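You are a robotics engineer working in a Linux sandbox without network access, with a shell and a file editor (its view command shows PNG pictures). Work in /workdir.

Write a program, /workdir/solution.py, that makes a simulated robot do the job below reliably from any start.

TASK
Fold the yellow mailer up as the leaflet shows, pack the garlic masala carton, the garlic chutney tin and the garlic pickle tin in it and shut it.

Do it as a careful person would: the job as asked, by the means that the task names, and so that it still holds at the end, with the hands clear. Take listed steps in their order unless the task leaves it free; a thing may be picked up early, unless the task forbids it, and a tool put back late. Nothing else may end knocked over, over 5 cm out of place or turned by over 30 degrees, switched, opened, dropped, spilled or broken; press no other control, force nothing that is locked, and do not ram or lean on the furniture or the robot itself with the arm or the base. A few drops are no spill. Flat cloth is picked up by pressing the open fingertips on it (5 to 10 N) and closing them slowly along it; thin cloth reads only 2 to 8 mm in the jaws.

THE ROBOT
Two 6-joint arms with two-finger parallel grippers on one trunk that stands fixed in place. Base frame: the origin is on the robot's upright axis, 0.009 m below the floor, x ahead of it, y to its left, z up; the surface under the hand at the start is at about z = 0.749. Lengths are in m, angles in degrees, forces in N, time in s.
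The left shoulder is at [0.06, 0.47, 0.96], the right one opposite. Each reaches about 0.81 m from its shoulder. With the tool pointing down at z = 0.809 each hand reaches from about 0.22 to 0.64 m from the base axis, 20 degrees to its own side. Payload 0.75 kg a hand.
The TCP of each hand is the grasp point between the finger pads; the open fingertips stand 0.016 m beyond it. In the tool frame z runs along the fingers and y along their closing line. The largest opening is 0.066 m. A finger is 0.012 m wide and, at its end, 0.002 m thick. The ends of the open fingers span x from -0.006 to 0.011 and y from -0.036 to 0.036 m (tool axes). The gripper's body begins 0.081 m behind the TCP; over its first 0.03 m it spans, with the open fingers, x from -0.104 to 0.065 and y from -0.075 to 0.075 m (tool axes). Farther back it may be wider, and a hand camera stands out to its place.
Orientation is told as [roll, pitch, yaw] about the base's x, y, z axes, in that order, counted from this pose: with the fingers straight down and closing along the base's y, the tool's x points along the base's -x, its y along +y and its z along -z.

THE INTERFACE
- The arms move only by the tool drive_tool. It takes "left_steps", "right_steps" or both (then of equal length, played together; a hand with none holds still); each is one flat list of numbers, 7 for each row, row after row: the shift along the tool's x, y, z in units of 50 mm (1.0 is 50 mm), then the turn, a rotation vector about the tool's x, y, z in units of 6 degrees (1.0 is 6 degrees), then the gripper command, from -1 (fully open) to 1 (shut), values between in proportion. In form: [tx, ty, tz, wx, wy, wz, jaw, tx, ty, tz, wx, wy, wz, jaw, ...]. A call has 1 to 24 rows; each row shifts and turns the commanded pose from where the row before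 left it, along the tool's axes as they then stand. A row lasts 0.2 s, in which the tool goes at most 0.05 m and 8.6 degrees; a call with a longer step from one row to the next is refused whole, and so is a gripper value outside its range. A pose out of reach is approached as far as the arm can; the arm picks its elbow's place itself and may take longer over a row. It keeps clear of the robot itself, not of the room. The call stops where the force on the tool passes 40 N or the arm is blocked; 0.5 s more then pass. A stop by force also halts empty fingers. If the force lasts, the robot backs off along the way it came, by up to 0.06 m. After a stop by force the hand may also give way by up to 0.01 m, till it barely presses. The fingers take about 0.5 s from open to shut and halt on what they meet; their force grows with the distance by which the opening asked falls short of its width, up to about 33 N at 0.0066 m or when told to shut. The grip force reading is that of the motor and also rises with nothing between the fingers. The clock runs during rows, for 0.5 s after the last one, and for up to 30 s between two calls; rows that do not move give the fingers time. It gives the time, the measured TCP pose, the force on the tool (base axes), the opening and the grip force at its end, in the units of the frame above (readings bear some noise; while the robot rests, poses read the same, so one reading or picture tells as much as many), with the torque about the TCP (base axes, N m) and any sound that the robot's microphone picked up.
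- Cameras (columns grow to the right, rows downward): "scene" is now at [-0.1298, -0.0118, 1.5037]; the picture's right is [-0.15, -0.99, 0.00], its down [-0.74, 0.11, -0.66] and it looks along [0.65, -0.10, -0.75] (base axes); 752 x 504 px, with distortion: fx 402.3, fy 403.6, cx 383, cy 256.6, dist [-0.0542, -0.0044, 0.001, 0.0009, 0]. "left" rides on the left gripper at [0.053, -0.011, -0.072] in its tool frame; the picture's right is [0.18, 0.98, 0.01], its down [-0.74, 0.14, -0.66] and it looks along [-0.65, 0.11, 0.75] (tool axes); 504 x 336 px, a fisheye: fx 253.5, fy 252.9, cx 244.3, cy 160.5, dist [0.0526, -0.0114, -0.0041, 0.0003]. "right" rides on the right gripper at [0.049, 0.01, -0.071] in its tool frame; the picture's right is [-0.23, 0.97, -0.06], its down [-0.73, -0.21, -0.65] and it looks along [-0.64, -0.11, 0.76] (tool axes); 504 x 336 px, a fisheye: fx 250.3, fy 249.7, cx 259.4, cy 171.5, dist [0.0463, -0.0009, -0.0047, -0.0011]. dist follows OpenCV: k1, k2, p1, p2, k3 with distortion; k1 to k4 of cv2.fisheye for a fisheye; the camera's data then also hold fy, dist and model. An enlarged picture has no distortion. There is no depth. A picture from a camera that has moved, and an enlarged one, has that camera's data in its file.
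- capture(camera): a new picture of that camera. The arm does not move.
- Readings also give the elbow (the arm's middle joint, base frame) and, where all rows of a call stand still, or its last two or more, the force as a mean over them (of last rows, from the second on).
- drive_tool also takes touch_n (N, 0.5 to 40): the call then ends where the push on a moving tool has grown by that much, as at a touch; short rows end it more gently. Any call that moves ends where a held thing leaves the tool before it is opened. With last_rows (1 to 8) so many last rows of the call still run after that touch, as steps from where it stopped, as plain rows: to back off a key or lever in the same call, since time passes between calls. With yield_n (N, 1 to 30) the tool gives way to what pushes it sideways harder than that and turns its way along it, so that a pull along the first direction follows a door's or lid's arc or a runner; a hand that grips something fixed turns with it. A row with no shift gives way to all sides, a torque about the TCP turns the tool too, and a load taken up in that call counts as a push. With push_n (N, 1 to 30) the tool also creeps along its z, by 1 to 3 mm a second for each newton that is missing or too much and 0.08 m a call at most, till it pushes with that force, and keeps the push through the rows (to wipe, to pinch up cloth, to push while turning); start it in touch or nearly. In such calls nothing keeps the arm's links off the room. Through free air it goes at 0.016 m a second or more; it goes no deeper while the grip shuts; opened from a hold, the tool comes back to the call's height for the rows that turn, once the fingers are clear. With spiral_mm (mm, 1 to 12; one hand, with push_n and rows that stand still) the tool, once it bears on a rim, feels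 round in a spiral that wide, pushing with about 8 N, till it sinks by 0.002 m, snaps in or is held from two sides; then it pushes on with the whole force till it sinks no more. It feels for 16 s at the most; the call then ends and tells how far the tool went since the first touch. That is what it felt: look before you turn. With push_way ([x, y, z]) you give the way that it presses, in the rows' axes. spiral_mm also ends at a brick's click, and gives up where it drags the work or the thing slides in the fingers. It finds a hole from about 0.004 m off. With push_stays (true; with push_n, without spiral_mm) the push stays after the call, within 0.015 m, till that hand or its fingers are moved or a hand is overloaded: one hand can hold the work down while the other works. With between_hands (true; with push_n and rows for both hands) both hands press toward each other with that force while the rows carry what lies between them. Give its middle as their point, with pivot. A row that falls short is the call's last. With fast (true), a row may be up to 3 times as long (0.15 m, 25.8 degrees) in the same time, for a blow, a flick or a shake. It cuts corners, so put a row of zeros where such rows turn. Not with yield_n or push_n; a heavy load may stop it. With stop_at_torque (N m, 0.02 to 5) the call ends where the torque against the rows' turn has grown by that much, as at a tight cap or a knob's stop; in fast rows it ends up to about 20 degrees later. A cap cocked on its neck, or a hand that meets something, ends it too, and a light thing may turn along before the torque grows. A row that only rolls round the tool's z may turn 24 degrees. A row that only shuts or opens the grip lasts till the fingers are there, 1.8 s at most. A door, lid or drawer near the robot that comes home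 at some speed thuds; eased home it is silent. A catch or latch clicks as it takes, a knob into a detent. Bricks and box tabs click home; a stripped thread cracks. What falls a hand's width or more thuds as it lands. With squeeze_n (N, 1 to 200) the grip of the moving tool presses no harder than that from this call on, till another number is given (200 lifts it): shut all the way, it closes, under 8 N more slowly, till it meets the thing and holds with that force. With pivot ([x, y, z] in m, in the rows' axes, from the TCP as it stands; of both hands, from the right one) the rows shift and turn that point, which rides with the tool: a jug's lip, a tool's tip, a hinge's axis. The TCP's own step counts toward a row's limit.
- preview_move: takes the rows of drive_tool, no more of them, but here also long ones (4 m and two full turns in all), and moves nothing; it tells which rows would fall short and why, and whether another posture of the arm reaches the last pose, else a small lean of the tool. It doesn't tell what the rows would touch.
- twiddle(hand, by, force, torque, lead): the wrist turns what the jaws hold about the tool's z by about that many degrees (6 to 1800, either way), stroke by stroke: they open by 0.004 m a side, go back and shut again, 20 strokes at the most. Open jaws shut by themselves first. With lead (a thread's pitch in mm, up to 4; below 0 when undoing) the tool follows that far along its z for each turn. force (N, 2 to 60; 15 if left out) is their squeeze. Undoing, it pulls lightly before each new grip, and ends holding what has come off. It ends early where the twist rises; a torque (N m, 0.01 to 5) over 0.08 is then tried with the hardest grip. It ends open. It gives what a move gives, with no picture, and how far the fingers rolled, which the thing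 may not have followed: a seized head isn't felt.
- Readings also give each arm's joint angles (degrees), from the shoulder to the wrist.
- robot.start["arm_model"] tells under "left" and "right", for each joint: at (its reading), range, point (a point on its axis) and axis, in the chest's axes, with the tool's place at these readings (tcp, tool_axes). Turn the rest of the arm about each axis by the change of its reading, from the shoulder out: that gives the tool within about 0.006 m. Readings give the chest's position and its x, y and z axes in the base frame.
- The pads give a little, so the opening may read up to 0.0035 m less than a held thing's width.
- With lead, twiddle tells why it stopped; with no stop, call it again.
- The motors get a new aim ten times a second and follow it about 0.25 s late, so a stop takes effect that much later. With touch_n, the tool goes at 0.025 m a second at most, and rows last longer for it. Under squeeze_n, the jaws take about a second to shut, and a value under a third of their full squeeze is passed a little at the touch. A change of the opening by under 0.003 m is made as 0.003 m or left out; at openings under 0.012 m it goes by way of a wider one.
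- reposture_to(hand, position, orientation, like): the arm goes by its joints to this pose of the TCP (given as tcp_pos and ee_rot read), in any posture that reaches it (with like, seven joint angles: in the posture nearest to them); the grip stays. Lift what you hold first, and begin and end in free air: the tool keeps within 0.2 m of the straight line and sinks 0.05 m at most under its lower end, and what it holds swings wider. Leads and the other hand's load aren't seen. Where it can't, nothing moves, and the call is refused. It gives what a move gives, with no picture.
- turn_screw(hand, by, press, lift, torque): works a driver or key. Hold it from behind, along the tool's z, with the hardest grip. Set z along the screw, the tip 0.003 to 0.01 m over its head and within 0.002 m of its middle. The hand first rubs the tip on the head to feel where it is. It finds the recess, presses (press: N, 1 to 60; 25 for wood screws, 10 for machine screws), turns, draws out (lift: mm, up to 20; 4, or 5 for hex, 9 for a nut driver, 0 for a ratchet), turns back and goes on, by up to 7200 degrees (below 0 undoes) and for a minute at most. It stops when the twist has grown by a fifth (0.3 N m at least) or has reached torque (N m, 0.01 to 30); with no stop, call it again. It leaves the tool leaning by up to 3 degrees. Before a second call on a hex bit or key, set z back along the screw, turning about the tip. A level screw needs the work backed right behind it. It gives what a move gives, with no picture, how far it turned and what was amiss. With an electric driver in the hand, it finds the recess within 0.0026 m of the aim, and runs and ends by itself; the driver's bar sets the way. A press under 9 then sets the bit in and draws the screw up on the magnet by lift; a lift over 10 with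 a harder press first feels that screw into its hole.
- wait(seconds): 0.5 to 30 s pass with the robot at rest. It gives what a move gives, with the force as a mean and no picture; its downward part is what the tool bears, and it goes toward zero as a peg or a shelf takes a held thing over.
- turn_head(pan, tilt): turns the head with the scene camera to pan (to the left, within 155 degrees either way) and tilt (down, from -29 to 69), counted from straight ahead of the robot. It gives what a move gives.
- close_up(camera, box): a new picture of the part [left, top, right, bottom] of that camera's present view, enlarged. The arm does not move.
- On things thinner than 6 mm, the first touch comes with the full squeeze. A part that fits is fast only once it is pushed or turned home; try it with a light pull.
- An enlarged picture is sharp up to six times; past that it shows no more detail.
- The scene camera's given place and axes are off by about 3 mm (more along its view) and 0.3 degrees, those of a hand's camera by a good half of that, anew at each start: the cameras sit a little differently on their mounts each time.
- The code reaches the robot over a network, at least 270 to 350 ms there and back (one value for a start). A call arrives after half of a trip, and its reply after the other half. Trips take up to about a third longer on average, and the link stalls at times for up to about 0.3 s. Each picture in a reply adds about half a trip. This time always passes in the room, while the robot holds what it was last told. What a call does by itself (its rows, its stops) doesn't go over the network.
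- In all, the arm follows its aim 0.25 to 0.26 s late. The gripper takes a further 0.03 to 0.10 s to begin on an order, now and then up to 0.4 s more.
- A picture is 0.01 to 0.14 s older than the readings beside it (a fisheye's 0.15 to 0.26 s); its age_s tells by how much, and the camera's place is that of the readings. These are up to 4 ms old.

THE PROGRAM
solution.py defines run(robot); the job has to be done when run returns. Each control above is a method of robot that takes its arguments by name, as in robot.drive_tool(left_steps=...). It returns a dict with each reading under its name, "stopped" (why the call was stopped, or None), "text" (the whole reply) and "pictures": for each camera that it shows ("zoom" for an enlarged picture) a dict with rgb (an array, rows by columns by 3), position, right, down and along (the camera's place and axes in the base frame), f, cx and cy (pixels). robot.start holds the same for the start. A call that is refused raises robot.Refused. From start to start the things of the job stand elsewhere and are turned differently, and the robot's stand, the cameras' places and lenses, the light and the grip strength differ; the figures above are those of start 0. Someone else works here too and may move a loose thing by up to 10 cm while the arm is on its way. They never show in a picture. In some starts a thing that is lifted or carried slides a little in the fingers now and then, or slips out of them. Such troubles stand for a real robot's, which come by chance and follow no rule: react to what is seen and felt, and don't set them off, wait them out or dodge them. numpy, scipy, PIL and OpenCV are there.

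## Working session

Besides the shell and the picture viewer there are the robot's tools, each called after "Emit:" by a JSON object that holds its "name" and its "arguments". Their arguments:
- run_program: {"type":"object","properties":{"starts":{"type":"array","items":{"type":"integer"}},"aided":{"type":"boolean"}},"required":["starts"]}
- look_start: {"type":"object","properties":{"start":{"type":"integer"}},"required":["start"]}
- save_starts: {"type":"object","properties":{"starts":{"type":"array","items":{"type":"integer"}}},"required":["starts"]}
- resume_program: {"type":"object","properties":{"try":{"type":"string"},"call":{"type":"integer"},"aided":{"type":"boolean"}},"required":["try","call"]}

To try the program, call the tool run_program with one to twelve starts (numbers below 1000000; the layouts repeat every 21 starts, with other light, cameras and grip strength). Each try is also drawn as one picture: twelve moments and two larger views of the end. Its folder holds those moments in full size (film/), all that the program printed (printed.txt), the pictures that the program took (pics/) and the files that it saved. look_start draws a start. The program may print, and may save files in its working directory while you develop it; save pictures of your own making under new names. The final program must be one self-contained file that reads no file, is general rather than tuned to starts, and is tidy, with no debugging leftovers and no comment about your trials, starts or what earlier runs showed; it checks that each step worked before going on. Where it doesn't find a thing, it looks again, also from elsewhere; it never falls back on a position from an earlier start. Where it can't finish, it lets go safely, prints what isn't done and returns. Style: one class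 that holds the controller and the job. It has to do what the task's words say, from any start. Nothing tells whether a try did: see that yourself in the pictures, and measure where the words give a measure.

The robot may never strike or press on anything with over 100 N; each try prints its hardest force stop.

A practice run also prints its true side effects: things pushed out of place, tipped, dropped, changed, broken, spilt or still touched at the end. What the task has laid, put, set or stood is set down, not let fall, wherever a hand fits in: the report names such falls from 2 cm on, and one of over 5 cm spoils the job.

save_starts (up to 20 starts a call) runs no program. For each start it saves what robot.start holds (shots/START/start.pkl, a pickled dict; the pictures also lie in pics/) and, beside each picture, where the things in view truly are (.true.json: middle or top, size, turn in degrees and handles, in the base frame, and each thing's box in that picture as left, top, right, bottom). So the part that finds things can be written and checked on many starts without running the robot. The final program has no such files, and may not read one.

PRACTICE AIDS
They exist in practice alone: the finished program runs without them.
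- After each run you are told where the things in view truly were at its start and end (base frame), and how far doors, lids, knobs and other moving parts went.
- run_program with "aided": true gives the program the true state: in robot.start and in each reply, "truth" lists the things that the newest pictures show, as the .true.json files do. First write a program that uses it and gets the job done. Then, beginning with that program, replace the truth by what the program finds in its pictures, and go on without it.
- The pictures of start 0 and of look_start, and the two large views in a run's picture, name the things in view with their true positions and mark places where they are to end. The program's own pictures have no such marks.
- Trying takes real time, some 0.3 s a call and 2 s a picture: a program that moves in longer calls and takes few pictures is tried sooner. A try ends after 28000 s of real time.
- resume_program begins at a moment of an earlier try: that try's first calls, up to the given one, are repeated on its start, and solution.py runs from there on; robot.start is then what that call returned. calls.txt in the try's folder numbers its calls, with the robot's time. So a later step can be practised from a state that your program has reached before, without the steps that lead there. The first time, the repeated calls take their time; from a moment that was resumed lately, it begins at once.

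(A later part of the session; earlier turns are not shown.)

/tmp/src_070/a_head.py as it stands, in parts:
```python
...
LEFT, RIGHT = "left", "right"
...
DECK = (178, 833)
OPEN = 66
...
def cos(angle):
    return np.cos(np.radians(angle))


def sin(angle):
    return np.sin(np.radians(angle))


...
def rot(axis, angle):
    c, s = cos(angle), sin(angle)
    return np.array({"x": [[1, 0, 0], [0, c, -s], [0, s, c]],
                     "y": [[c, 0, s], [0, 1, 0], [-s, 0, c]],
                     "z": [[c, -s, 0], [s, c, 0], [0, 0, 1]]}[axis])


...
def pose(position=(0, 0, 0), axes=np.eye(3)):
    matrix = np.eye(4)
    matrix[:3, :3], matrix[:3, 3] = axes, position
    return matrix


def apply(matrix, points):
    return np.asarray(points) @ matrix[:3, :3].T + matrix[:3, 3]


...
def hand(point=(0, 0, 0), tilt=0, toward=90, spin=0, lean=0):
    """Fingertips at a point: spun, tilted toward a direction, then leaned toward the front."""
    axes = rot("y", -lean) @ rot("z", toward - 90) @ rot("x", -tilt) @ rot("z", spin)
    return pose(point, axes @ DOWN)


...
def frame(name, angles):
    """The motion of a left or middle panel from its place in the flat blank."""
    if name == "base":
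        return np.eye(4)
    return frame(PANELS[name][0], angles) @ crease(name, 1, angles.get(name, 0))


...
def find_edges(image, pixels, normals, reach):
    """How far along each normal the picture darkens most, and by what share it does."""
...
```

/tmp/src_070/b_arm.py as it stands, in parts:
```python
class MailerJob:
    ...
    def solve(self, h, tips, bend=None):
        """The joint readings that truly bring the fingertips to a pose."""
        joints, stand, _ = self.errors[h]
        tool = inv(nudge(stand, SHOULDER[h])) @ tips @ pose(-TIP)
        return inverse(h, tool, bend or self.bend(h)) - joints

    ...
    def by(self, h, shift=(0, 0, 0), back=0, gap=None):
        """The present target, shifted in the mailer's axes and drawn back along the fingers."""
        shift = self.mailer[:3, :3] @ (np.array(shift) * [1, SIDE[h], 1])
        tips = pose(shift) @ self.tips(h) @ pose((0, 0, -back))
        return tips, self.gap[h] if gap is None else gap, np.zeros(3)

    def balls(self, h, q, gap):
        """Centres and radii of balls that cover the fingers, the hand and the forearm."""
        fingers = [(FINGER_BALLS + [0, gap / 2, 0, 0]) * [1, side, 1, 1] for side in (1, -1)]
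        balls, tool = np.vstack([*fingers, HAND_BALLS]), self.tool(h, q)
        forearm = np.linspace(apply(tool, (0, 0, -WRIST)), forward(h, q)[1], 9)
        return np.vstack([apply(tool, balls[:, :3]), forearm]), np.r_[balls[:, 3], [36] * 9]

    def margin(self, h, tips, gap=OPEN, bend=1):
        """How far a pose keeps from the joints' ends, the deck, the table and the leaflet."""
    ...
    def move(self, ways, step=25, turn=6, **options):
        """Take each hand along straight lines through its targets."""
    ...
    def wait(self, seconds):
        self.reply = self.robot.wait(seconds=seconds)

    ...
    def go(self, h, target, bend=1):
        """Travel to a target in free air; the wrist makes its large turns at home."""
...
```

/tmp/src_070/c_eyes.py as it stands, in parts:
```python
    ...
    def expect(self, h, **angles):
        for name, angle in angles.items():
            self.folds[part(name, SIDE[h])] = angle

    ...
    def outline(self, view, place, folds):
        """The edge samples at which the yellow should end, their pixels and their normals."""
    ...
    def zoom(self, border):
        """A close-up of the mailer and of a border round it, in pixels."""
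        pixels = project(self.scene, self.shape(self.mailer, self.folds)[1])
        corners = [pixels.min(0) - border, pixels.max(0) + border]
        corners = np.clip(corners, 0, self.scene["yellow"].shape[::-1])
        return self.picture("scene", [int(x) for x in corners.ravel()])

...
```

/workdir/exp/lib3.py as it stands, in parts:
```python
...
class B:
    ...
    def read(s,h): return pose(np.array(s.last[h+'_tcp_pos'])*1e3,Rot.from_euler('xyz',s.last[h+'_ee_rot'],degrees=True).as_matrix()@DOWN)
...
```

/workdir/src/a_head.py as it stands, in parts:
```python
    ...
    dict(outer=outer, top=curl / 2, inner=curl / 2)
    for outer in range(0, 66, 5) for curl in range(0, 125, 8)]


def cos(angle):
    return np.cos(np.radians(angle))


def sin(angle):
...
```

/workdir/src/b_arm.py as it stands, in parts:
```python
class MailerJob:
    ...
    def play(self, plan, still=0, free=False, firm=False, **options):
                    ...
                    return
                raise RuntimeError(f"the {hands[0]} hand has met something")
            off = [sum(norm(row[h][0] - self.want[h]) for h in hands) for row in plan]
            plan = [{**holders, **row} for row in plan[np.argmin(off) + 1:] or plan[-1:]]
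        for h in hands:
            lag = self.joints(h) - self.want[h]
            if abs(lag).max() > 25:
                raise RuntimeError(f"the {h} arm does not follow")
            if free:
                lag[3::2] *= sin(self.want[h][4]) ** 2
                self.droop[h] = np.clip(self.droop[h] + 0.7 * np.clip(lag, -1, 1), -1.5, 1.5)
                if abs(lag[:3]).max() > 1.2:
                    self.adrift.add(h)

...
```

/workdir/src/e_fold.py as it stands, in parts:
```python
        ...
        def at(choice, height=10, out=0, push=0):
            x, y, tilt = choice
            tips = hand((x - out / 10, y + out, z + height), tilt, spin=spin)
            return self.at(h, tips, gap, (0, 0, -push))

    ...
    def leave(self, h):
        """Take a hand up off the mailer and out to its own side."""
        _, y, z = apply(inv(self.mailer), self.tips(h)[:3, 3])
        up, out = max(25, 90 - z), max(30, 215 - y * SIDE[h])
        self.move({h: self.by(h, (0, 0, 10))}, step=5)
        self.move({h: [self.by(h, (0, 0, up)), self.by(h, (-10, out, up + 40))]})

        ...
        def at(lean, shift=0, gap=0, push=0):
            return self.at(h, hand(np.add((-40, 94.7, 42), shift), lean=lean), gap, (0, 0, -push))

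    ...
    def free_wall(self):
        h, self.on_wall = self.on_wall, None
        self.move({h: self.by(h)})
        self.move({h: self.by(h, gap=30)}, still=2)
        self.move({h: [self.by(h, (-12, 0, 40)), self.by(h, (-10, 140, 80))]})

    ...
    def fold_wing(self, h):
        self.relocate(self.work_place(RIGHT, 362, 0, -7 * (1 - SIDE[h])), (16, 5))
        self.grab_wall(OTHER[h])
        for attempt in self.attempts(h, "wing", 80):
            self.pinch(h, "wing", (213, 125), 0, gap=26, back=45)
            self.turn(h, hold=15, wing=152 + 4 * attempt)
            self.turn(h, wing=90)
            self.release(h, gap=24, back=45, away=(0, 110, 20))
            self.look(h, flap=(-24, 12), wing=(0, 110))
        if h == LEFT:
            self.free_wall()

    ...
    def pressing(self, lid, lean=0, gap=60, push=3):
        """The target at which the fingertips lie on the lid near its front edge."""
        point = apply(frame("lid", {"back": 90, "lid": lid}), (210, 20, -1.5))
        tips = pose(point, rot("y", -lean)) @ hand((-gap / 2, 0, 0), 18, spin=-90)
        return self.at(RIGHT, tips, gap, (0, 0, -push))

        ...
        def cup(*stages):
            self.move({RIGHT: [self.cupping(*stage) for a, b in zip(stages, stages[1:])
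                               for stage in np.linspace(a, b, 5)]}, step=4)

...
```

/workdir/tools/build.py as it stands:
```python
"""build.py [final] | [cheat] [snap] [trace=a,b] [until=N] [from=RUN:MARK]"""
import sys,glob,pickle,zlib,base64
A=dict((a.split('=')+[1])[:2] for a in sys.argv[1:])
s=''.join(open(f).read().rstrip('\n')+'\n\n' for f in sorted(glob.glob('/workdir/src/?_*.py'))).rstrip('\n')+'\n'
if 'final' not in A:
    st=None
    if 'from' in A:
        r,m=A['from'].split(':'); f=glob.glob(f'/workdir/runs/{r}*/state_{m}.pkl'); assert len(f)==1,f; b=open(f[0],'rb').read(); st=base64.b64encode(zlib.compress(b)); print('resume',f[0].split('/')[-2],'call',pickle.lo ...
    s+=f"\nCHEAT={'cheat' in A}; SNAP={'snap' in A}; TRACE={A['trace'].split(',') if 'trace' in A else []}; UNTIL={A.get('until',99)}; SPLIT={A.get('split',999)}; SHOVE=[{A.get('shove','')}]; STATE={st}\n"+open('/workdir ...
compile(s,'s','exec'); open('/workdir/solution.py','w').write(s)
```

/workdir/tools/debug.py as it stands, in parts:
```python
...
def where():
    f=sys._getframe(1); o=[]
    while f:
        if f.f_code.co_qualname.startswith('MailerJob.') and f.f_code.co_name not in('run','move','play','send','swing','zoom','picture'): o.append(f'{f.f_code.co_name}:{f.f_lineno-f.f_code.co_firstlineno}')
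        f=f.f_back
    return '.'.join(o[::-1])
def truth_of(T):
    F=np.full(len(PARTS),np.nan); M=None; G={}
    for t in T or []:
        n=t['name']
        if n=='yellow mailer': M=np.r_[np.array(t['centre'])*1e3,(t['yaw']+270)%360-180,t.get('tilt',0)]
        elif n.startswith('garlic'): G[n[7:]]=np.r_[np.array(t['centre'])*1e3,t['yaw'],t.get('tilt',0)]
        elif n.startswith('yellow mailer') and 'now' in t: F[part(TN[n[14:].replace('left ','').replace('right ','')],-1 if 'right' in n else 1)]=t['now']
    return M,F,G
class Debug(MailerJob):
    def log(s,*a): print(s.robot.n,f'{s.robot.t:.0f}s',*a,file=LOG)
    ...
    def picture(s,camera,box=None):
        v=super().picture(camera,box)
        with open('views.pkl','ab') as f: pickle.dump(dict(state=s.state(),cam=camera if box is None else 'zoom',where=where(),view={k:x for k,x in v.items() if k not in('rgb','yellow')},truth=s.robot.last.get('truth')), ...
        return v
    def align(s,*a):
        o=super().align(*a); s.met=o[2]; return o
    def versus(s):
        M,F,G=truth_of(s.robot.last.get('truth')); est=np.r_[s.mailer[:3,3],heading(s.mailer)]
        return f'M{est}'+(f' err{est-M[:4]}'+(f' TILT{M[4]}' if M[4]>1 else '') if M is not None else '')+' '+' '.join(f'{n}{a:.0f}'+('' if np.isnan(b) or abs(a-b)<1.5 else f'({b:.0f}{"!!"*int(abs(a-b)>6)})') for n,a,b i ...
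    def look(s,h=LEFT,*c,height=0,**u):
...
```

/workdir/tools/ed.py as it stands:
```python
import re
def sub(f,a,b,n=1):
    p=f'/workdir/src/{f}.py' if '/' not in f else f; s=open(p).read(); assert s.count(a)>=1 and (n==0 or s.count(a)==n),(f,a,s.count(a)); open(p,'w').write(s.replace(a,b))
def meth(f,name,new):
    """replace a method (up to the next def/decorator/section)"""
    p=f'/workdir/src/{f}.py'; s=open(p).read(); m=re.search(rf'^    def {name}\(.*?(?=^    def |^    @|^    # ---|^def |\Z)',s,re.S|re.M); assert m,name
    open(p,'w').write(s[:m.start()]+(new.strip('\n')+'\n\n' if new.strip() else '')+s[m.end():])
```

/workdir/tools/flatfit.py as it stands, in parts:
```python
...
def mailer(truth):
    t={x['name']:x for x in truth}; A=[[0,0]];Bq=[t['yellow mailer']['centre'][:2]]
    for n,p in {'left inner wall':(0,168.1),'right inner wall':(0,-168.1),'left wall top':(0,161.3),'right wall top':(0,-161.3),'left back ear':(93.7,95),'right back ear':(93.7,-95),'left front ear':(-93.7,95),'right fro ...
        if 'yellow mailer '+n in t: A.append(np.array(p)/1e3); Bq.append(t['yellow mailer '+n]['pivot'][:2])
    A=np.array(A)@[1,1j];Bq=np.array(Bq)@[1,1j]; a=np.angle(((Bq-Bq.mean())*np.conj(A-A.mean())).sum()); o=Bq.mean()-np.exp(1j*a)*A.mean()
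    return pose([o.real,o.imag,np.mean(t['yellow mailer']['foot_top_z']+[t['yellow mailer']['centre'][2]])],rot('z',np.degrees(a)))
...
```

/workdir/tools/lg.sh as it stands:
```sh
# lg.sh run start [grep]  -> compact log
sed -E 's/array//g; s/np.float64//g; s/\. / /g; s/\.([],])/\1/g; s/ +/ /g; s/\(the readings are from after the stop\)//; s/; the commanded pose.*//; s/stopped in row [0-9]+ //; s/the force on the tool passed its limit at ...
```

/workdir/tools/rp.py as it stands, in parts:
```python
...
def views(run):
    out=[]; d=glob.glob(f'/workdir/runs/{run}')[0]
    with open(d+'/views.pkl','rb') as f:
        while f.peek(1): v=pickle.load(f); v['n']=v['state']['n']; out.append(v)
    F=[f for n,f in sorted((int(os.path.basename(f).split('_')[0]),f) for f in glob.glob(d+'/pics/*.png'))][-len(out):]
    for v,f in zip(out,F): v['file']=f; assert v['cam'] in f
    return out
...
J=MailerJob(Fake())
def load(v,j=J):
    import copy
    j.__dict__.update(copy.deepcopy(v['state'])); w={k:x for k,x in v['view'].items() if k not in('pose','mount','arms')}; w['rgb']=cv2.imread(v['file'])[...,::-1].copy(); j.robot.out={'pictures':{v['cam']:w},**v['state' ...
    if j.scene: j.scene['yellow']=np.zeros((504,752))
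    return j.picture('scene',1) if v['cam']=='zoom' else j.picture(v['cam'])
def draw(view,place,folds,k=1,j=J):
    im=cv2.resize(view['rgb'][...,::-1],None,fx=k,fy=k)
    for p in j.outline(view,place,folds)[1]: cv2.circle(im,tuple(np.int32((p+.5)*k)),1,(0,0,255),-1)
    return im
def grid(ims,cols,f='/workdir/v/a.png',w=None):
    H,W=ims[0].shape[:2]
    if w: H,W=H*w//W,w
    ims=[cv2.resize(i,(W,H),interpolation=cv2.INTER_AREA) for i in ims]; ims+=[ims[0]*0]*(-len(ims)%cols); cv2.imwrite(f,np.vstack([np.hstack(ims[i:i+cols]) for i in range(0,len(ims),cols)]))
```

```bash
cd /workdir && export OMP_NUM_THREADS=1; cat > /tmp/cup.py <<'E'
exec(open('tools/rp.py').read())
def cupping(self, lid, flap, radius, lean, slack, up, y, tilt):
    angles = {"back": 90, "lid": lid, "flap": flap}
    point = apply(frame("flap", angles), (244.8 + radius, y, -1.5))
    gap = min(OPEN, (radius * sin(flap) + 1.5 - 1.5 * cos(flap) + slack) / cos(lid - lean))
    tips = pose(point, rot("y", -lean)) @ hand((gap / 2, 0, up), tilt, spin=-90)
    return self.at(RIGHT, tips, gap)
S=[pickle.load(open(f,'rb')) for f in sorted(glob.glob('runs/06[189]*/state_15.pkl'))]
E
python - <<'E'
exec(open('/tmp/cup.py').read())
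for s in (S[0],S[4],S[9]):
  J.__dict__.update(s)
  for st in ((0,125,54,8),(15,125,54,23),(30,125,54,37),(45,125,50,38),(60,120,40,37),(72,108,33,36)):
    t,g,_=cupping(J,*st,0,0,20,21); q=J.solve(RIGHT,t,1); c,r=J.balls(RIGHT,q,g)
    print(st,q,'deck',((c[:,::2]-DECK).max(1)-r).min().round())
E
```

```text
(0, 125, 54, 8) [ 47.4  35.9  68.6  16.7  59.1 -60.3] deck 146.0
(15, 125, 54, 23) [ 52.5  26.1  90.4   6.8  33.9 -55.7] deck 103.0
(30, 125, 54, 37) [ 57.9  22.5 105.5 -34.3  13.9 -17.3] deck 69.0
(45, 125, 50, 38) [ 59.4  23.7 109.1 -58.7  11.4   8.1] deck 57.0
(60, 120, 40, 37) [ 60.3  24.9 111.  -70.1  10.5  20.8] deck 46.0
(72, 108, 33, 36) [ 61.   26.2 112.4 -80.8  10.   32.6] deck 38.0
(0, 125, 54, 8) [ 49.5  35.2  70.7  17.1  56.6 -64.5] deck 142.0
(15, 125, 54, 23) [ 54.7  25.7  91.9   6.9  31.7 -59.3] deck 99.0
(30, 125, 54, 37) [ 60.3  22.4 106.6 -37.4  12.4 -17.5] deck 66.0
(45, 125, 50, 38) [ 61.9  23.7 110.1 -63.   10.2   9. ] deck 53.0
(60, 120, 40, 37) [ 62.8  24.9 111.9 -74.5   9.5  22. ] deck 43.0
(72, 108, 33, 36) [ 63.5  26.3 113.2 -85.    9.2  33.6] deck 34.0
(0, 125, 54, 8) [ 51.1  35.3  70.4  12.7  54.1 -62.1] deck 144.0
(15, 125, 54, 23) [ 56.2  25.7  91.7   3.   29.1 -57.5] deck 101.0
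(30, 125, 54, 37) [ 61.8  22.3 106.6 -40.2   9.2 -16.7] deck 68.0
(45, 125, 50, 38) [ 63.3  23.6 110.1 -67.    6.8  11.1] deck 55.0
(60, 120, 40, 37) [ 64.2  24.8 111.9 -79.5   6.1  24.9] deck 45.0
(72, 108, 33, 36) [ 65.   26.2 113.2 -90.9   5.8  37.5] deck 36.0
```

```bash
cd /workdir && export OMP_NUM_THREADS=1
python - <<'E'
exec(open('tools/rp.py').read())
shapes=[dict(lid=l,flap=k) for l in (91,84,78,72,66,60,52,44,36,28,20) for k in (50,65,80,90,103)]
for d in sorted(glob.glob('runs/06[0189]_start*')+glob.glob('runs/07*')):
    r=d[5:]; V=views(r); last=0
    for v in V:
        if v['where'].startswith('shut_lid') and 'grab' not in v['where'] and 'look:13' in v['where']:
            first=v['n']-last>4; last=v['n']
            if not first: continue
            view=load(v); M,F,G=truth_of(v['truth'])
            spread = np.r_[8, 8, 0, 0, 0, 3, 0, np.where(abs(J.folds[1:]) > 4, 1, 1.5)]
            J.mailer=J.align(view,J.mailer,J.folds,J.mailer[:3,3],spread)[0]
            sc=[]
            for s in shapes:
                J.expect(LEFT,**s); _,p,n=J.outline(view,J.mailer,J.folds); o,c=find_edges(view['yellow'],p,n,5)
                sc.append((np.clip(c/0.08-0.5,0,1)*(1-(o/6)**2)-0.45).sum())
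            sc=np.array(sc); i=[k for k,s in enumerate(shapes) if s['lid']<80 or s['flap']<70]; b=i[sc[i].argmax()]
            print(r,v['n'],'true',F[3:5],'shut %.0f'%sc[3],'other %.0f'%sc[b],*shapes[b].values(),'margin %.0f'%(sc[3]-sc[b]))
E
```

```text
068_start24 576 true [nan nan] shut -182 other -93 78 65 margin -89
068_start37 584 true [  nan 103.2] shut 125 other 144 60 103 margin -19
068_start37 595 true [  nan 103.5] shut 167 other 178 72 103 margin -11
068_start37 606 true [91. nan] shut 141 other 142 72 103 margin -1
068_start38 613 true [90.9  nan] shut -131 other -45 84 50 margin -86
068_start39 609 true [90.9  nan] shut 189 other 189 72 103 margin -0
068_start40 599 true [90.9  nan] shut -115 other -42 84 50 margin -73
068_start42 579 true [90.9  nan] shut 166 other 167 78 103 margin -0
068_start43 570 true [nan nan] shut 174 other 172 72 103 margin 3
068_start54 606 true [90.2  nan] shut 167 other 166 72 103 margin 1
069_start45 724 true [nan nan] shut -178 other -115 84 50 margin -63
069_start45 735 true [ nan 50.6] shut 101 other 107 78 90 margin -6
069_start45 746 true [ nan 50.6] shut 146 other 142 78 103 margin 4
069_start49 678 true [ nan 103.] shut -86 other -44 72 50 margin -42
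069_start50 661 true [91. nan] shut 99 other 116 72 65 margin -17
069_start52 675 true [20.  93.9] shut -218 other -171 78 50 margin -46
069_start52 687 true [26.2 92.3] shut -149 other -86 78 50 margin -63
070_start49 712 true [nan nan] shut -45 other 11 78 80 margin -56
071_start49 682 true [90.7  nan] shut -109 other -44 84 50 margin -64
072_start49 713 true [91.2  nan] shut 167 other 168 72 103 margin -1
```

```bash
cd /workdir && export OMP_NUM_THREADS=1 && python - <<'E'
exec(open('tools/ed.py').read())
meth('e_fold','cupping','''
    def cupping(self, lid, flap, radius, up=0):
        """The target at which one finger lies on the tuck flap and the other behind the lid."""
        angles = {"back": 90, "lid": lid, "flap": flap}
        point = apply(frame("flap", angles), (244.8 + radius, 30, -1.5))
        lean = min(lid + np.interp(flap, (75, 125), (0, 8)), 37)
        slack = 22 if up else np.interp(flap, (50, 95, 120), (16, 8, 2.5))
        gap = min(OPEN, (radius * sin(flap) + slack) / cos(lid - lean))
        tips = hand((gap / 2, 0, up), np.interp(lid, (0, 30), (27, 10)), spin=-90)
        return self.at(RIGHT, pose(point, rot("y", -lean)) @ tips, gap, (0, 0, 0 if up else -3))
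''')
sub('e_fold',"hand((-gap / 2, 0, 0), 18, spin=-90)","hand((-gap / 2, 0, 0), 12, spin=-90)")
sub('e_fold',"(210, 20, -1.5)","(210, 30, -1.5)")
meth('e_fold','shut_lid','''
    def tuck_flap(self):
        """Cup the flap toward the lid and lower both, till the flap is behind the front wall.

        The flap is bent no farther than need be, for its spring is what keeps the lid shut.
        """
        def cup(*stages):
            self.move({RIGHT: [self.cupping(*stage) for a, b in zip(stages, stages[1:])
                               for stage in np.linspace(a, b, 6)]}, step=4, turn=4)

        lid, flap = self.angles(RIGHT)["lid"], self.angles(RIGHT)["flap"]
        self.go(RIGHT, self.at(RIGHT, hand((0, 200, 250), 21, spin=-90), 60))
        for up in (25, 8):
            self.move({RIGHT: self.cupping(lid, flap, 46, up)}, free=True)
        cup((lid, flap, 46), (lid, 100, 46), (lid, 125, 55))
        if self.on_wall:
            self.free_wall()
        cup((lid, 125, 55), (max(lid, 30), 125, 55), (45, 125, 51), (60, 120, 41), (72, 108, 33))
        self.move({RIGHT: [self.pressing(74, 20, 48), self.pressing(77)]}, step=4, turn=4)

    def lid_is_shut(self):
        """Measure the lid and the flap from the side, since from above a gap hardly shows."""
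        self.look(LEFT, LID_SHAPES)
        self.go(LEFT, self.at(LEFT, hand((-20, 230, 60), 35), OPEN))
        self.scan(self.picture(LEFT), LEFT, LID_SHAPES)
        self.leave(LEFT)
        return self.angles(LEFT)["lid"] > 88

    def shut_lid(self):
        """Press the lid home for so long that its crease sets."""
        for _ in range(4):
            if not self.on_wall and self.lid_is_shut():
                return
            x, _, z = apply(frame("flap", self.angles(RIGHT)), (300, 0, 0))
            if x < -62 or z > 58:
                self.tuck_flap()
            else:
                self.go(RIGHT, self.pressing(40, push=0))
            self.move({RIGHT: [self.pressing(84, push=4), self.pressing(90, push=6),
                               self.pressing(91, push=12)]}, step=3, firm=True)
            self.expect(RIGHT, **LID_SHAPES[0])
            self.wait(30)
            self.leave(RIGHT)
            self.wait(15)
        raise RuntimeError("the lid does not stay shut")
''')
sub('a_head',"""for curl in range(0, 125, 8)]
""","""for curl in range(0, 125, 8)]

# The lid is shut, or ajar with the flap behind the front wall, or open with the flap free.
LID_SHAPES = [dict(lid=lid, flap=min(104, 171 - 0.9 * lid)) for lid in range(91, 62, -4)] + [
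    dict(lid=lid, flap=flap) for lid in range(0, 85, 6) for flap in range(40, 101, 10)
    if lid + flap < 160]
""")
sub('b_arm',"            if free:\n","            if free and self.want[h][2] > 25:\n")
sub('e_fold',"hold=15, wing=152 + 4 * attempt","hold=25, wing=156 + 3 * attempt")
s=open('tools/build.py').read()
s=s.replace("compile(s,'s','exec')","if 'hack' in A: s+='\\n'+open(A['hack']).read()\ncompile(s,'s','exec')")
open('tools/build.py','w').write(s)
E
cat > /tmp/h1.py <<'E'
# sabotage: first lowering is given up at lid 40
_cup=Debug.cupping; _shut=Debug.shut_lid; _press=Debug.pressing
class Stop(Exception): pass
def shut(s):
    Debug.cupping=lambda s,l,k,r,up=0: _cup(s,*((l,k,r) if l<40 else (40,125,52)),up)
    def stop(*a,**k): raise Stop
    Debug.pressing=stop
    try: s.tuck_flap()
    except Stop: pass
    Debug.cupping=_cup; Debug.pressing=_press
    s.move({RIGHT:s.by(RIGHT,gap=66)}); s.move({RIGHT:s.by(RIGHT,back=70)},step=8); s.leave(RIGHT); s.expect(RIGHT,lid=91,flap=89)
    _shut(s)
Debug.shut_lid=shut
_scan=Debug.scan
def scan(s,view,h,shapes):
    _scan(s,view,h,shapes); s.log('scan',where(),s.versus()[:110])
Debug.scan=scan
E
python tools/build.py snap split=12 trace=tuck_flap hack=/tmp/h1.py from=069_start49:15
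```

```text
resume 069_start49 call 660
```

Emit:
{"name": "resume_program", "arguments": {"try": "069_start49", "call": 660, "aided": true}}

```text
start 49: the program ran to its end; ended at 2555 s after 334 calls; force stops 0; side effects: none; picture: runs/073_start49/film.png
truly, at the start (base frame, m): yellow mailer middle [0.293, 0.086, 0.745], turned -92.0 degrees; garlic masala carton middle [0.432, -0.348, 0.753], turned -95.0 degrees; yellow mailer inside top [0.297, 0.086, 0.746], turned -92.0 degrees; garlic chutney tin middle [0.511, -0.147, 0.754], turned -148.0 degrees; garlic pickle tin middle [0.346, 0.41, 0.756], turned 104.0 degrees; yellow mailer left lid wing middle [0.483, 0.189, 0.745], turned to 0.0 degrees (shut 90.0, open 0.0); yellow mailer left back ear middle [0.39, 0.205, 0.745], turned to 0.0 degrees (shut 90.0, open 0.0); yellow mailer left inner wall middle [0.302, 0.285, 0.745], turned to 0.0 degrees (shut 90.0, open 0.0); yellow mailer left wall top middle [0.3, 0.251, 0.745], turned to 0.0 degrees (shut 90.0, open 0.0); yellow mailer right wall top middle [0.286, -0.078, 0.745], turned to 0.0 degrees (shut 90.0, open 0.0); yellow mailer right inner wall middle [0.285, -0.113, 0.745], turned to 0.0 degrees (shut 90.0, open 0.0); yellow mailer right outer wall middle [0.288, -0.044, 0.745], turned to 0.0 degrees (shut 90.0, open 0.0); yellow mailer left outer wall middle [0.299, 0.216, 0.745], turned to 0.0 degrees (shut 90.0, open 0.0); yellow mailer right front ear middle [0.197, -0.032, 0.745], turned to -0.0 degrees (shut 90.0, open 0.0); yellow mailer right back ear middle [0.38, -0.04, 0.745], turned to 0.0 degrees (shut 90.0, open 0.0); yellow mailer lid middle [0.478, 0.078, 0.745], turned to -0.0 degrees (shut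 90.0, open 0.0)
truly, at the end (base frame, m): yellow mailer middle [0.4, 0.022, 0.745], turned -70.0 degrees; yellow mailer left wall top middle [0.368, 0.112, 0.808], turned to 88.2 degrees (shut 90.0, open 0.0); yellow mailer left outer wall middle [0.367, 0.115, 0.776], turned to 89.6 degrees (shut 90.0, open 0.0); yellow mailer left lid wing middle [0.371, 0.105, 0.782], turned to 89.1 degrees (shut 90.0, open 0.0); yellow mailer left inner wall middle [0.369, 0.109, 0.777], turned to 91.1 degrees (shut 90.0, open 0.0); yellow mailer left front ear middle [0.336, 0.101, 0.775], turned to 89.5 degrees (shut 90.0, open 0.0); yellow mailer lid middle [0.4, 0.023, 0.805], turned to 91.5 degrees (shut 90.0, open 0.0); yellow mailer back wall middle [0.457, 0.043, 0.776], turned to 90.7 degrees (shut 90.0, open 0.0); yellow mailer right wall top middle [0.432, -0.067, 0.808], turned to 89.7 degrees (shut 90.0, open 0.0); yellow mailer tuck flap middle [0.344, 0.003, 0.775], turned to 88.1 degrees (shut 90.0, open 0.0); yellow mailer front wall middle [0.342, 0.002, 0.776], turned to 89.7 degrees (shut 90.0, open 0.0); yellow mailer right outer wall middle [0.433, -0.07, 0.776], turned to 89.6 degrees (shut 90.0, open 0.0); yellow mailer right inner wall middle [0.43, -0.064, 0.777], turned to 89.7 degrees (shut 90.0, open 0.0); yellow mailer right lid wing middle [0.43, -0.06, 0.782], turned to 89.2 degrees (shut 90.0, open 0.0)
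truly, parts that move: yellow mailer left lid wing turns from 90 (shut) to 0 (open) degrees: 0 at the start, 0 to 89.1 on the way, 89.1 at the end; yellow mailer left back ear turns from 90 (shut) to 0 (open) degrees: 0 at the start, 0 to 0 on the way, 0 at the end; yellow mailer left inner wall turns from 90 (shut) to 0 (open) degrees: 0 at the start, 0 to 91.7 on the way, 91.1 at the end; yellow mailer left wall top turns from 90 (shut) to 0 (open) degrees: 0 at the start, 0 to 88.8 on the way, 88.2 at the end; yellow mailer right wall top turns from 90 (shut) to 0 (open) degrees: 0 at the start, 0 to 89.8 on the way, 89.7 at the end; yellow mailer right inner wall turns from 90 (shut) to 0 (open) degrees: 0 at the start, 0 to 89.7 on the way, 89.7 at the end; yellow mailer right outer wall turns from 90 (shut) to 0 (open) degrees: 0 at the start, 0 to 89.6 on the way, 89.6 at the end; yellow mailer left outer wall turns from 90 (shut) to 0 (open) degrees: 0 at the start, 0 to 89.7 on the way, 89.6 at the end
Trouble with 16: the lid does not stay shut.
Trouble with 16: the lid does not stay shut.
```

```bash
cd /workdir && export OMP_NUM_THREADS=1; W=150 bash tools/lg.sh 073 49 '.' | grep -v 'free_wall\|look:16\|look:17' | sed -E 's/shut_lid:[0-9]+\.//; s/ b[0-9.]+ f[0-9.]+//' | head -36; python - <<'E'
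exec(open('tools/rp.py').read())
V=[v for v in views('073_start49') if v['cam']=='left'][:4]
ims=[]
for v in V:
    w=load(v); F=truth_of(v['truth'])[1]; print(v['n'],F[3:5]); J.folds=np.where(np.isnan(F),J.folds,F)
    ims.append(draw(w,J.mailer,J.folds,1.5))
grid(ims,2)
E
```

```text
660 0s STEP shutting the lid
663 1535s > tuck_flap:10.go:11 r w59.9 off[-1.3 -3 2.1] F11 TRUE[366 5 745 16 0] k53.5 Lw87.5 Rw89.3
665 1538s > tuck_flap:12 r w59.9 off[0.6 -1.8 2.3] F24 TRUE[366 5 745 16 0] k53.5 Lw87.5 Rw89.3
667 1540s > tuck_flap:12 r w59.9 off[1.2 -1.4 -0.7] F28 TRUE[366 5 745 16 0] k53.5 Lw87.5 Rw89.3
669 1544s > tuck_flap:13.cup:1 r w54.6 off[-0.7 -4.2 -0.4] F19 TRUE[366 5 745 16 0] l4.2 k93.9 Lw87.5 Rw89.3
671 1548s > tuck_flap:13.cup:1 r w48.7 off[-0 -3.2 0.5] F15 TRUE[366 5 745 16 0] l5.5 k128.8 Lw87.5 Rw89.3
679 1559s > tuck_flap:16.cup:1 r w49.0 off[-0.8 -4 -3.9] F15 TRUE[364 5 745 17 0] l19.8 k127.4 Lw87.5 Rw89.3
681 1563s > tuck_flap:16.cup:1 r w46.5 off[2.1 -4.3 -0.1] F8 TRUE[362 5 745 16 0] l35.0 k128.4 Lw87.5 Rw89.3
683 1567s > tuck_flap:16.cup:1 r w46.5 off[0.3 -4.1 -1.9] F8 TRUE[362 5 745 16 0] l35.7 k128.0 Lw87.4 Rw89.3
685 1568s > tuck_flap:16.cup:1 r w46.5 off[0.2 -4 -1.9] F7 TRUE[362 5 745 16 0] l35.7 k128.0 Lw87.4 Rw89.3
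694 1578s look lid_is_shut:2 False met0.57 M[343.4 -3.6 746.5 12.5] err[-6.6 -1.6 1.5 0.5](89) l16(19) k86(76!!) Lw88 Rw89 Lbe100 R
697 1595s scan lid_is_shut:4 M[343.4 -3.6 746.5 12.5] err[-6.6 -1.6 1.5 0.5](89) l18 k40(76!!) Lw88 Rw89 Lbe100 Rbe85 Lfe87(90)
701 1602s > tuck_flap:10.go:11 r w59.9 off[-1.1 -0.9 0.4] F12 TRUE[350 -2 745 12 0] l18.6 k76.3 Lw87.4 Rw89.3
703 1605s > tuck_flap:12 r w50.7 off[-3.6 -0.9 -2.1] F12 TRUE[350 -2 745 12 0] l18.6 k76.3 Lw87.4 Rw89.3
705 1607s > tuck_flap:12 r w50.7 off[-1.3 -1.3 -0.4] F5 TRUE[350 -2 745 12 0] b91.2 l18.6 k76.3 Lw87.4 Rw89.3
707 1611s > tuck_flap:13.cup:1 r w54.9 off[0.9 0.4 -3 ] F6 TRUE[350 -2 745 12 0] l18.6 k81.9 Lw87.4 Rw89.3
709 1614s > tuck_flap:13.cup:1 r w51.8 off[-1.1 0.2 -4.1] F8 TRUE[350 -2 745 12 0] l24.6 k117.4 Lw87.4 Rw89.3
711 1617s > tuck_flap:13.cup:1 r w49.0 off[-1.8 1.9 -3.9] F7 TRUE[352 -1 745 13 0] l25.0 k125.3 Lw87.4 Rw89.3
713 1620s > tuck_flap:16.cup:1 r w49.0 off[0.9 0.3 -3.2] F6 TRUE[352 -1 745 13 0] l31.3 k123.9 Lw87.4 Rw89.3
715 1624s > tuck_flap:16.cup:1 r w44.2 off[2.4 0.6 -0.7] F8 TRUE[352 -1 745 13 0] l45.6 k123.8 Lw87.9 Rw89.3
717 1628s > tuck_flap:16.cup:1 r w41.4 off[2.7 0.6 -0.6] F6 TRUE[352 -1 745 13 0] l63.2 k115.4 Lw88.4 Rw89.3
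719 1631s > tuck_flap:16.cup:1 r w44.8 off[2.2 0.4 -2 ] F6 TRUE[352 -1 745 13 0] l70.1 k105.5 Lw88.6 Rw89.3
721 1634s > tuck_flap:17 r w60.5 off[4.5 -0.6 -2.2] F10 TRUE[351 -2 745 13 0] l77.1 k99.6 Lw88.7 Rw89.2
731 1689s look lid_is_shut:2 True met0.57 M[347.1 -2.2 746.5 12.7] err[-3.9 -0.2 1.5 -0.3] l64(91!!) k104 Lw88 Rw87(89) Lbe102 Rbe8
733 1698s scan lid_is_shut:4 M[347.1 -2.2 746.5 12.7] err[-3.9 -0.2 1.5 -0.3] l87(91) k93 Lw88 Rw87(89) Lbe102 Rbe85 Lfe88(90) R
747 1764s look lid_is_shut:2 True met0.57 M[347.3 -2.5 746.5 12.7] err[-4.7 -1.5 1.5 -0.3] l94(92) k89 Lw88 Rw87(89) Lbe101 Rbe92 L
749 1772s scan lid_is_shut:4 M[347.3 -2.5 746.5 12.7] err[-4.7 -1.5 1.5 -0.3] l87(92) k93 Lw88 Rw87(89) Lbe101 Rbe92 Lfe88(90) R
763 1837s look lid_is_shut:2 True met0.59 M[347.7 -1.8 746.5 12.7] err[-4.3 -0.8 1.5 -0.3] l94(92) k89 Lw88 Rw87(89) Lbe103 Rbe92 L
765 1846s scan lid_is_shut:4 M[347.7 -1.8 746.5 12.7] err[-4.3 -0.8 1.5 -0.3] l87(92) k93 Lw88 Rw87(89) Lbe103 Rbe92 Lfe88(90) R
789 1930s look take_stock:7 True met0.57 M[347.9 -1.6 746.5 12.7] err[-4.1 -1.6 1.5 -0.3] l94(91) k89 Lw88 Rw87(89) Lbe102 Rbe92 Lfe88(90) Rfe
789 1930s STEP shutting the lid
791 1936s > tuck_flap:10.go:11 r w59.9 off[3 -0.2 1.6] F11 TRUE[352 0 745 13 0] l91.4 k88.2 Lw89.1 Rw89.2
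793 1939s > tuck_flap:12 r w63.0 off[2.2 2.3 0.2] F11 TRUE[352 0 745 13 0] l91.4 k88.2 Lw89.1 Rw89.2
795 1940s > tuck_flap:12 r w63.0 off[4 1.5 2.3] F9 TRUE[352 0 745 13 0] l91.4 k88.2 Lw89.1 Rw89.2
797 1944s > tuck_flap:13.cup:1 r w44.8 off[-1.9 -0.9 -4.6] F5 TRUE[352 0 745 13 0] l91.4 k88.2 Lw89.1 Rw89.2
799 1946s > tuck_flap:13.cup:1 r w44.8 off[-1.9 -0.9 -4.6] F5 TRUE[352 0 745 13 0] l91.4 k88.2 Lw89.1 Rw89.2
697 [18.6 76.3]
733 [91.4  nan]
749 [91.5  nan]
765 [91.5  nan]
```

View /workdir/v/a.png

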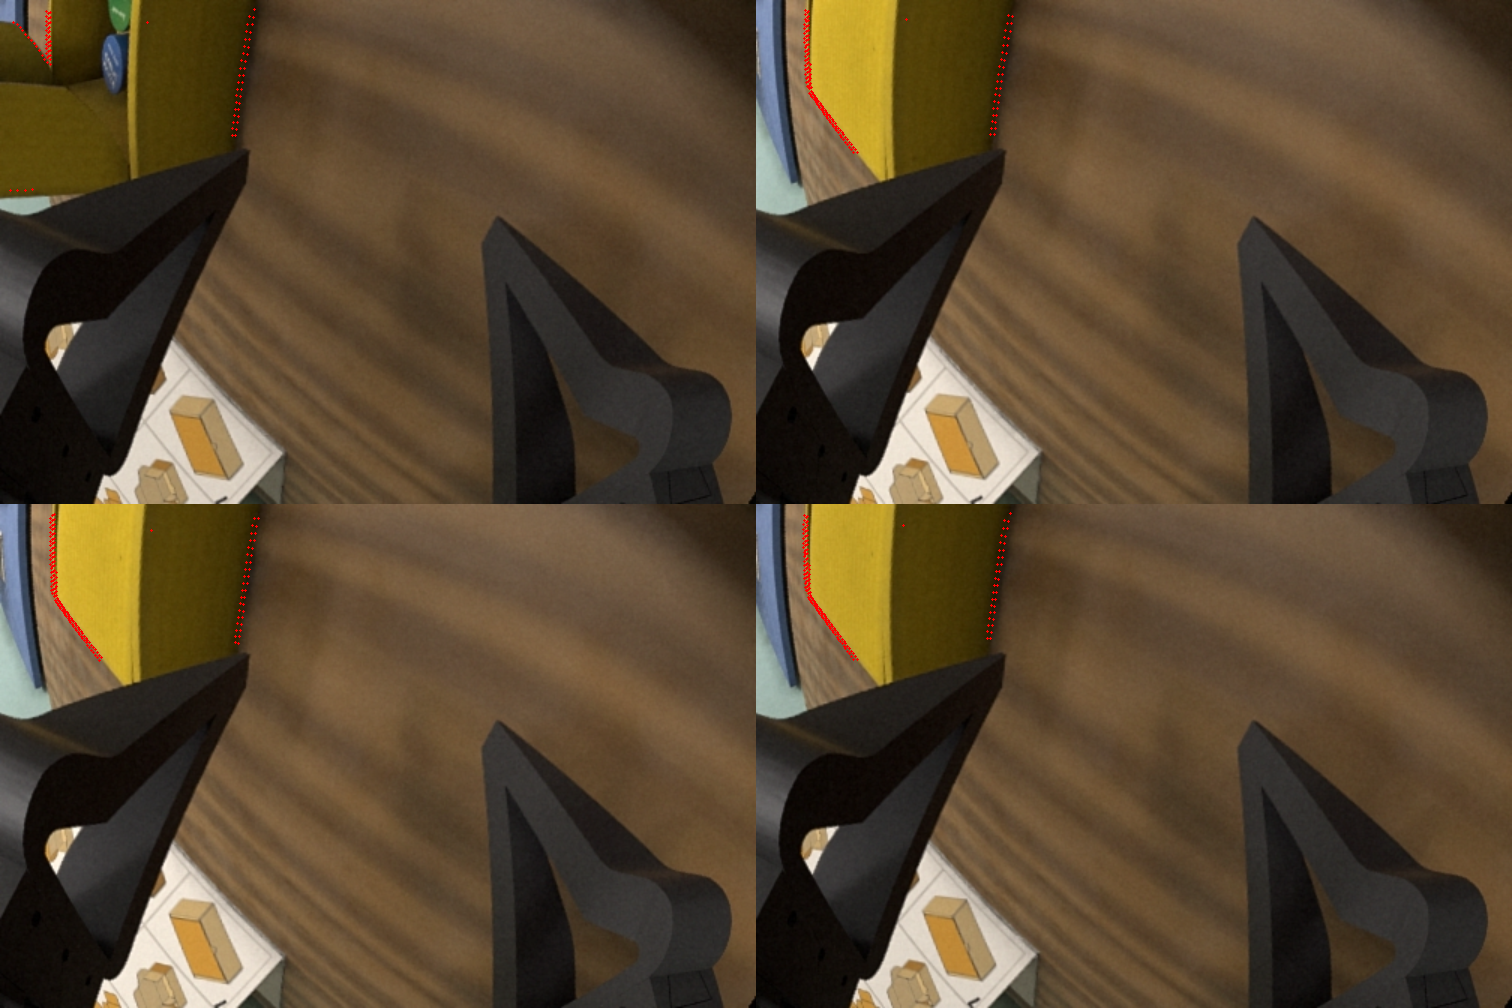

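```bash
cd /workdir && export OMP_NUM_THREADS=1 && python - <<'E'
exec(open('tools/ed.py').read())
sub('e_fold',"hand((-20, 230, 60), 35), OPEN)","hand((-20, 220, 45), 35, spin=-90), OPEN)")
exec(open('/tmp/cup.py').read())
for p,t in (((-20,220,45),35),((-20,250,70),45),((-20,190,40),40)):
    o=[]
    for s in S:
        J.__dict__.update(s)
        for d in ((0,0,0),(-70,-60,0),(0,60,0)):
            J.mailer=pose(d)@s['mailer']; o.append(J.margin(LEFT,J.at(LEFT,hand(p,t,spin=-90))[0]))
    print(p,t,np.reshape(o,(-1,3)).min(0),J.solve(LEFT,J.at(LEFT,hand(p,t,spin=-90))[0],1))
E
cat > /tmp/h2.py <<'E'
_cup=Debug.cupping; _shut=Debug.shut_lid; _press=Debug.pressing
class Stop(Exception): pass
def more(s):
    s.expect(RIGHT,lid=91,flap=89); s.lid_is_shut()
    for p,t in (((-20,250,70),45),((-20,190,40),40)):
        s.go(LEFT,s.at(LEFT,hand(p,t,spin=-90),OPEN)); s.picture(LEFT)
    s.leave(LEFT); s.zoom(30)
    F=truth_of(s.robot.last.get('truth'))[1]; s.folds[3:5]=np.where(np.isnan(F),s.folds,F)[3:5]
def shut(s):
    Debug.cupping=lambda s,l,k,r,up=0: _cup(s,*((l,k,r) if l<50 else (50,124,48)),up)
    def stop(*a,**k): raise Stop
    Debug.pressing=stop
    try: s.tuck_flap()
    except Stop: pass
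    Debug.cupping=_cup; Debug.pressing=_press
    s.move({RIGHT:s.by(RIGHT,gap=66)}); s.move({RIGHT:s.by(RIGHT,(20,0,20),back=70)},step=8); s.leave(RIGHT); more(s)
    s.tuck_flap(); s.move({RIGHT:s.by(RIGHT,(0,0,70))},step=8); s.leave(RIGHT); s.wait(10); more(s)
    s.go(RIGHT, s.pressing(40, push=0)); s.move({RIGHT:s.pressing(84,push=0)},step=3); s.wait(20); s.move({RIGHT:s.by(RIGHT,(0,0,70))},step=8); s.leave(RIGHT); s.wait(10); more(s)
    s.go(RIGHT, s.pressing(40, push=0)); s.move({RIGHT:s.pressing(91,push=10)},step=3); s.wait(2); s.leave(RIGHT); s.wait(10); more(s)
Debug.shut_lid=shut
_scan=Debug.scan
def scan(s,view,h,shapes):
    _scan(s,view,h,shapes); s.log('scan',where(),s.versus()[:110])
Debug.scan=scan
E
python tools/build.py hack=/tmp/h2.py from=069_start49:15
```

```text
(-20, 220, 45) 35 [  4.4 -37.3   4.4] [  22.5   10.8  152.3  101.6   26.9 -152.3]
(-20, 250, 70) 45 [  0.5 -25.7   0.5] [   6.7    7.7  158.4   97.1   40.7 -162.3]
(-20, 190, 40) 40 [  6.9 -37.    6.9] [  25.6   16.1  150.2  114.8   31.7 -162.8]
resume 069_start49 call 660
```

```bash
cd /workdir && export OMP_NUM_THREADS=1 && python - <<'E'
exec(open('tools/ed.py').read())
meth('e_fold','lid_is_shut','''
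    def lid_is_shut(self):
        """Measure the lid and the flap from the side, since from above a gap hardly shows."""
        self.look(RIGHT, LID_SHAPES)
        self.go(RIGHT, self.at(RIGHT, hand((-10, 200, 45), 35, spin=-90), OPEN))
        self.scan(self.picture(RIGHT), RIGHT, LID_SHAPES)
        self.leave(RIGHT)
        return self.angles(RIGHT)["lid"] > 88
''')
exec(open('/tmp/cup.py').read())
for p,t in (((-10,200,45),35),((-10,230,70),45),((-10,170,40),40)):
    o=[]
    for s in S:
        J.__dict__.update(s)
        for d in ((-70,-60,0),(0,-50,0),(0,60,0),(0,0,0)):
            J.mailer=pose(d)@s['mailer']; o.append(J.margin(RIGHT,J.at(RIGHT,hand(p,t,spin=-90))[0]))
    print(p,t,np.reshape(o,(-1,4)).min(0),J.solve(RIGHT,J.at(RIGHT,hand(p,t,spin=-90))[0],1))
E
sed -i 's/(((-20,250,70),45),((-20,190,40),40))/(((-10,230,70),45),((-10,170,40),40))/; s/LEFT/RIGHT/g' /tmp/h2.py; python tools/build.py hack=/tmp/h2.py from=069_start49:15
```

```text
(-10, 200, 45) 35 [28.8 34.3 30.3 32.2] [  23.5   33.7  103.7   48.9   49.4 -115.9]
(-10, 230, 70) 45 [28.5 36.8 34.3 36.8] [  15.4   33.1  104.6   56.    58.9 -126.5]
(-10, 170, 40) 40 [30.1 35.1 30.  32.8] [  25.5   36.3  103.    56.7   49.7 -120.5]
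resume 069_start49 call 660
```

Emit:
{"name": "resume_program", "arguments": {"try": "069_start49", "call": 660, "aided": true}}

```text
start 49: the program ran to its end; ended at 1794 s after 113 calls; force stops 0; side effects: none; picture: runs/074_start49/film.png
truly, at the start (base frame, m): yellow mailer middle [0.293, 0.086, 0.745], turned -92.0 degrees; garlic masala carton middle [0.432, -0.348, 0.753], turned -95.0 degrees; yellow mailer inside top [0.297, 0.086, 0.746], turned -92.0 degrees; garlic chutney tin middle [0.511, -0.147, 0.754], turned -148.0 degrees; garlic pickle tin middle [0.346, 0.41, 0.756], turned 104.0 degrees; yellow mailer left lid wing middle [0.483, 0.189, 0.745], turned to 0.0 degrees (shut 90.0, open 0.0); yellow mailer left back ear middle [0.39, 0.205, 0.745], turned to 0.0 degrees (shut 90.0, open 0.0); yellow mailer left inner wall middle [0.302, 0.285, 0.745], turned to 0.0 degrees (shut 90.0, open 0.0); yellow mailer left wall top middle [0.3, 0.251, 0.745], turned to 0.0 degrees (shut 90.0, open 0.0); yellow mailer right wall top middle [0.286, -0.078, 0.745], turned to 0.0 degrees (shut 90.0, open 0.0); yellow mailer right inner wall middle [0.285, -0.113, 0.745], turned to 0.0 degrees (shut 90.0, open 0.0); yellow mailer right outer wall middle [0.288, -0.044, 0.745], turned to 0.0 degrees (shut 90.0, open 0.0); yellow mailer left outer wall middle [0.299, 0.216, 0.745], turned to 0.0 degrees (shut 90.0, open 0.0); yellow mailer right front ear middle [0.197, -0.032, 0.745], turned to -0.0 degrees (shut 90.0, open 0.0); yellow mailer right back ear middle [0.38, -0.04, 0.745], turned to 0.0 degrees (shut 90.0, open 0.0); yellow mailer lid middle [0.478, 0.078, 0.745], turned to -0.0 degrees (shut 90.0, open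 0.0)
truly, at the end (base frame, m): yellow mailer middle [0.362, 0.003, 0.745], turned -76.0 degrees; garlic masala carton middle [0.358, 0.033, 0.756], turned 14.0 degrees; garlic pickle tin middle [0.398, -0.023, 0.759], turned 77.0 degrees; yellow mailer right wall top middle [0.385, -0.089, 0.808], turned to 89.7 degrees (shut 90.0, open 0.0); yellow mailer right outer wall middle [0.386, -0.092, 0.776], turned to 89.6 degrees (shut 90.0, open 0.0); yellow mailer right lid wing middle [0.384, -0.081, 0.782], turned to 89.3 degrees (shut 90.0, open 0.0); yellow mailer right inner wall middle [0.384, -0.086, 0.777], turned to 89.6 degrees (shut 90.0, open 0.0); yellow mailer front wall middle [0.302, -0.012, 0.776], turned to 89.3 degrees (shut 90.0, open 0.0); yellow mailer tuck flap middle [0.305, -0.011, 0.775], turned to 88.2 degrees (shut 90.0, open 0.0); yellow mailer lid middle [0.363, 0.003, 0.805], turned to 91.3 degrees (shut 90.0, open 0.0)
truly, parts that move: yellow mailer left lid wing turns from 90 (shut) to 0 (open) degrees: 0 at the start, 0 to 89.1 on the way, 89.1 at the end; yellow mailer left back ear turns from 90 (shut) to 0 (open) degrees: 0 at the start, 0 to 0 on the way, 0 at the end; yellow mailer left inner wall turns from 90 (shut) to 0 (open) degrees: 0 at the start, 0 to 91.7 on the way, 91.1 at the end; yellow mailer left wall top turns from 90 (shut) to 0 (open) degrees: 0 at the start, 0 to 88.8 on the way, 88.2 at the end; yellow mailer right wall top turns from 90 (shut) to 0 (open) degrees: 0 at the start, 0 to 89.8 on the way, 89.7 at the end; yellow mailer right inner wall turns from 90 (shut) to 0 (open) degrees: 0 at the start, 0 to 89.6 on the way, 89.6 at the end; yellow mailer right outer wall turns from 90 (shut) to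 0 (open) degrees: 0 at the start, 0 to 89.6 on the way, 89.6 at the end; yellow mailer left outer wall turns from 90 (shut) to 0 (open) degrees: 0 at the start, 0 to 89.7 on the way, 89.6 at the end
```

```bash
cd /workdir && export OMP_NUM_THREADS=1; W=130 bash tools/lg.sh 074 49 '.' | grep -v 'free_wall\|look:16\|look:17' | sed -E 's/shut_lid:[0-9]+\.//; s/ b[0-9.]+ f[0-9.]+//' | head -14; python - <<'E'
exec(open('tools/rp.py').read())
V=[v for v in views('074_start49') if v['cam']=='right']
ims=[]
for v in V:
    w=load(v); F=truth_of(v['truth'])[1]; print(v['n'],F[3:5],end='; '); J.folds=np.where(np.isnan(F),J.folds,F)
    ims.append(draw(w,J.mailer,J.folds,1))
grid(ims,3)
E
```

```text
660 0s STEP shutting the lid
679 1568s look lid_is_shut:2 True met0.56 M[352.4 -0.4 746.5 13.4] err[-5.6 -2.4 1.5 0.4](89) l27 k117(75!!) Lw85(88) Rw86
681 1581s scan lid_is_shut:4 M[352.4 -0.4 746.5 13.4] err[-5.6 -2.4 1.5 0.4](89) l24(27) k40 Lw85(88) Rw86(89) Lbe100 Rbe8
706 1632s look lid_is_shut:2 True met0.54 M[356.2 1.7 746.5 14.1] err[-6.8 -1.3 1.5 0.1](89) l70(76!!) k104(100) Lw86(89) 
708 1641s scan lid_is_shut:4 M[356.2 1.7 746.5 14.1] err[-6.8 -1.3 1.5 0.1] l79(76) k100 Lw86(89) Rw85(89) Lbe99 Rbe89 Lfe
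729 1703s look lid_is_shut:2 True met0.56 M[356.3 1.4 746.5 14.1] err[-5.7 -1.6 1.5 0.1] l87(82) k93(97) Lw86(89) Rw85(89)
731 1712s scan lid_is_shut:4 M[356.3 1.4 746.5 14.1] err[-5.7 -1.6 1.5 0.1] l83 k96 Lw86(89) Rw85(89) Lbe101 Rbe94 Lfe87(9
752 1755s look lid_is_shut:2 True met0.56 M[356.2 1.2 746.5 14 ] err[-5.8 -1.8 1.5 -0 ](89) l70(91!!) k104 Lw86(89) Rw85(8
754 1763s scan lid_is_shut:4 M[356.2 1.2 746.5 14 ] err[-5.8 -1.8 1.5 -0 ] l91 k89 Lw86(89) Rw85(89) Lbe101 Rbe94 Lfe87(90
763 1775s MARK 16
681 [27.3  nan]; 685 [27.3 75.3]; 687 [27.3  nan]; 708 [ 76.5 100.1]; 712 [ 76.5 100.1]; 714 [ 76.5 100.1]; 731 [81.8 96.8]; 735 [81.8 96.8]; 737 [81.8 96.8]; 754 [91.3 88.2]; 758 [91.3 88.2]; 760 [91.3 88.2]; 
```

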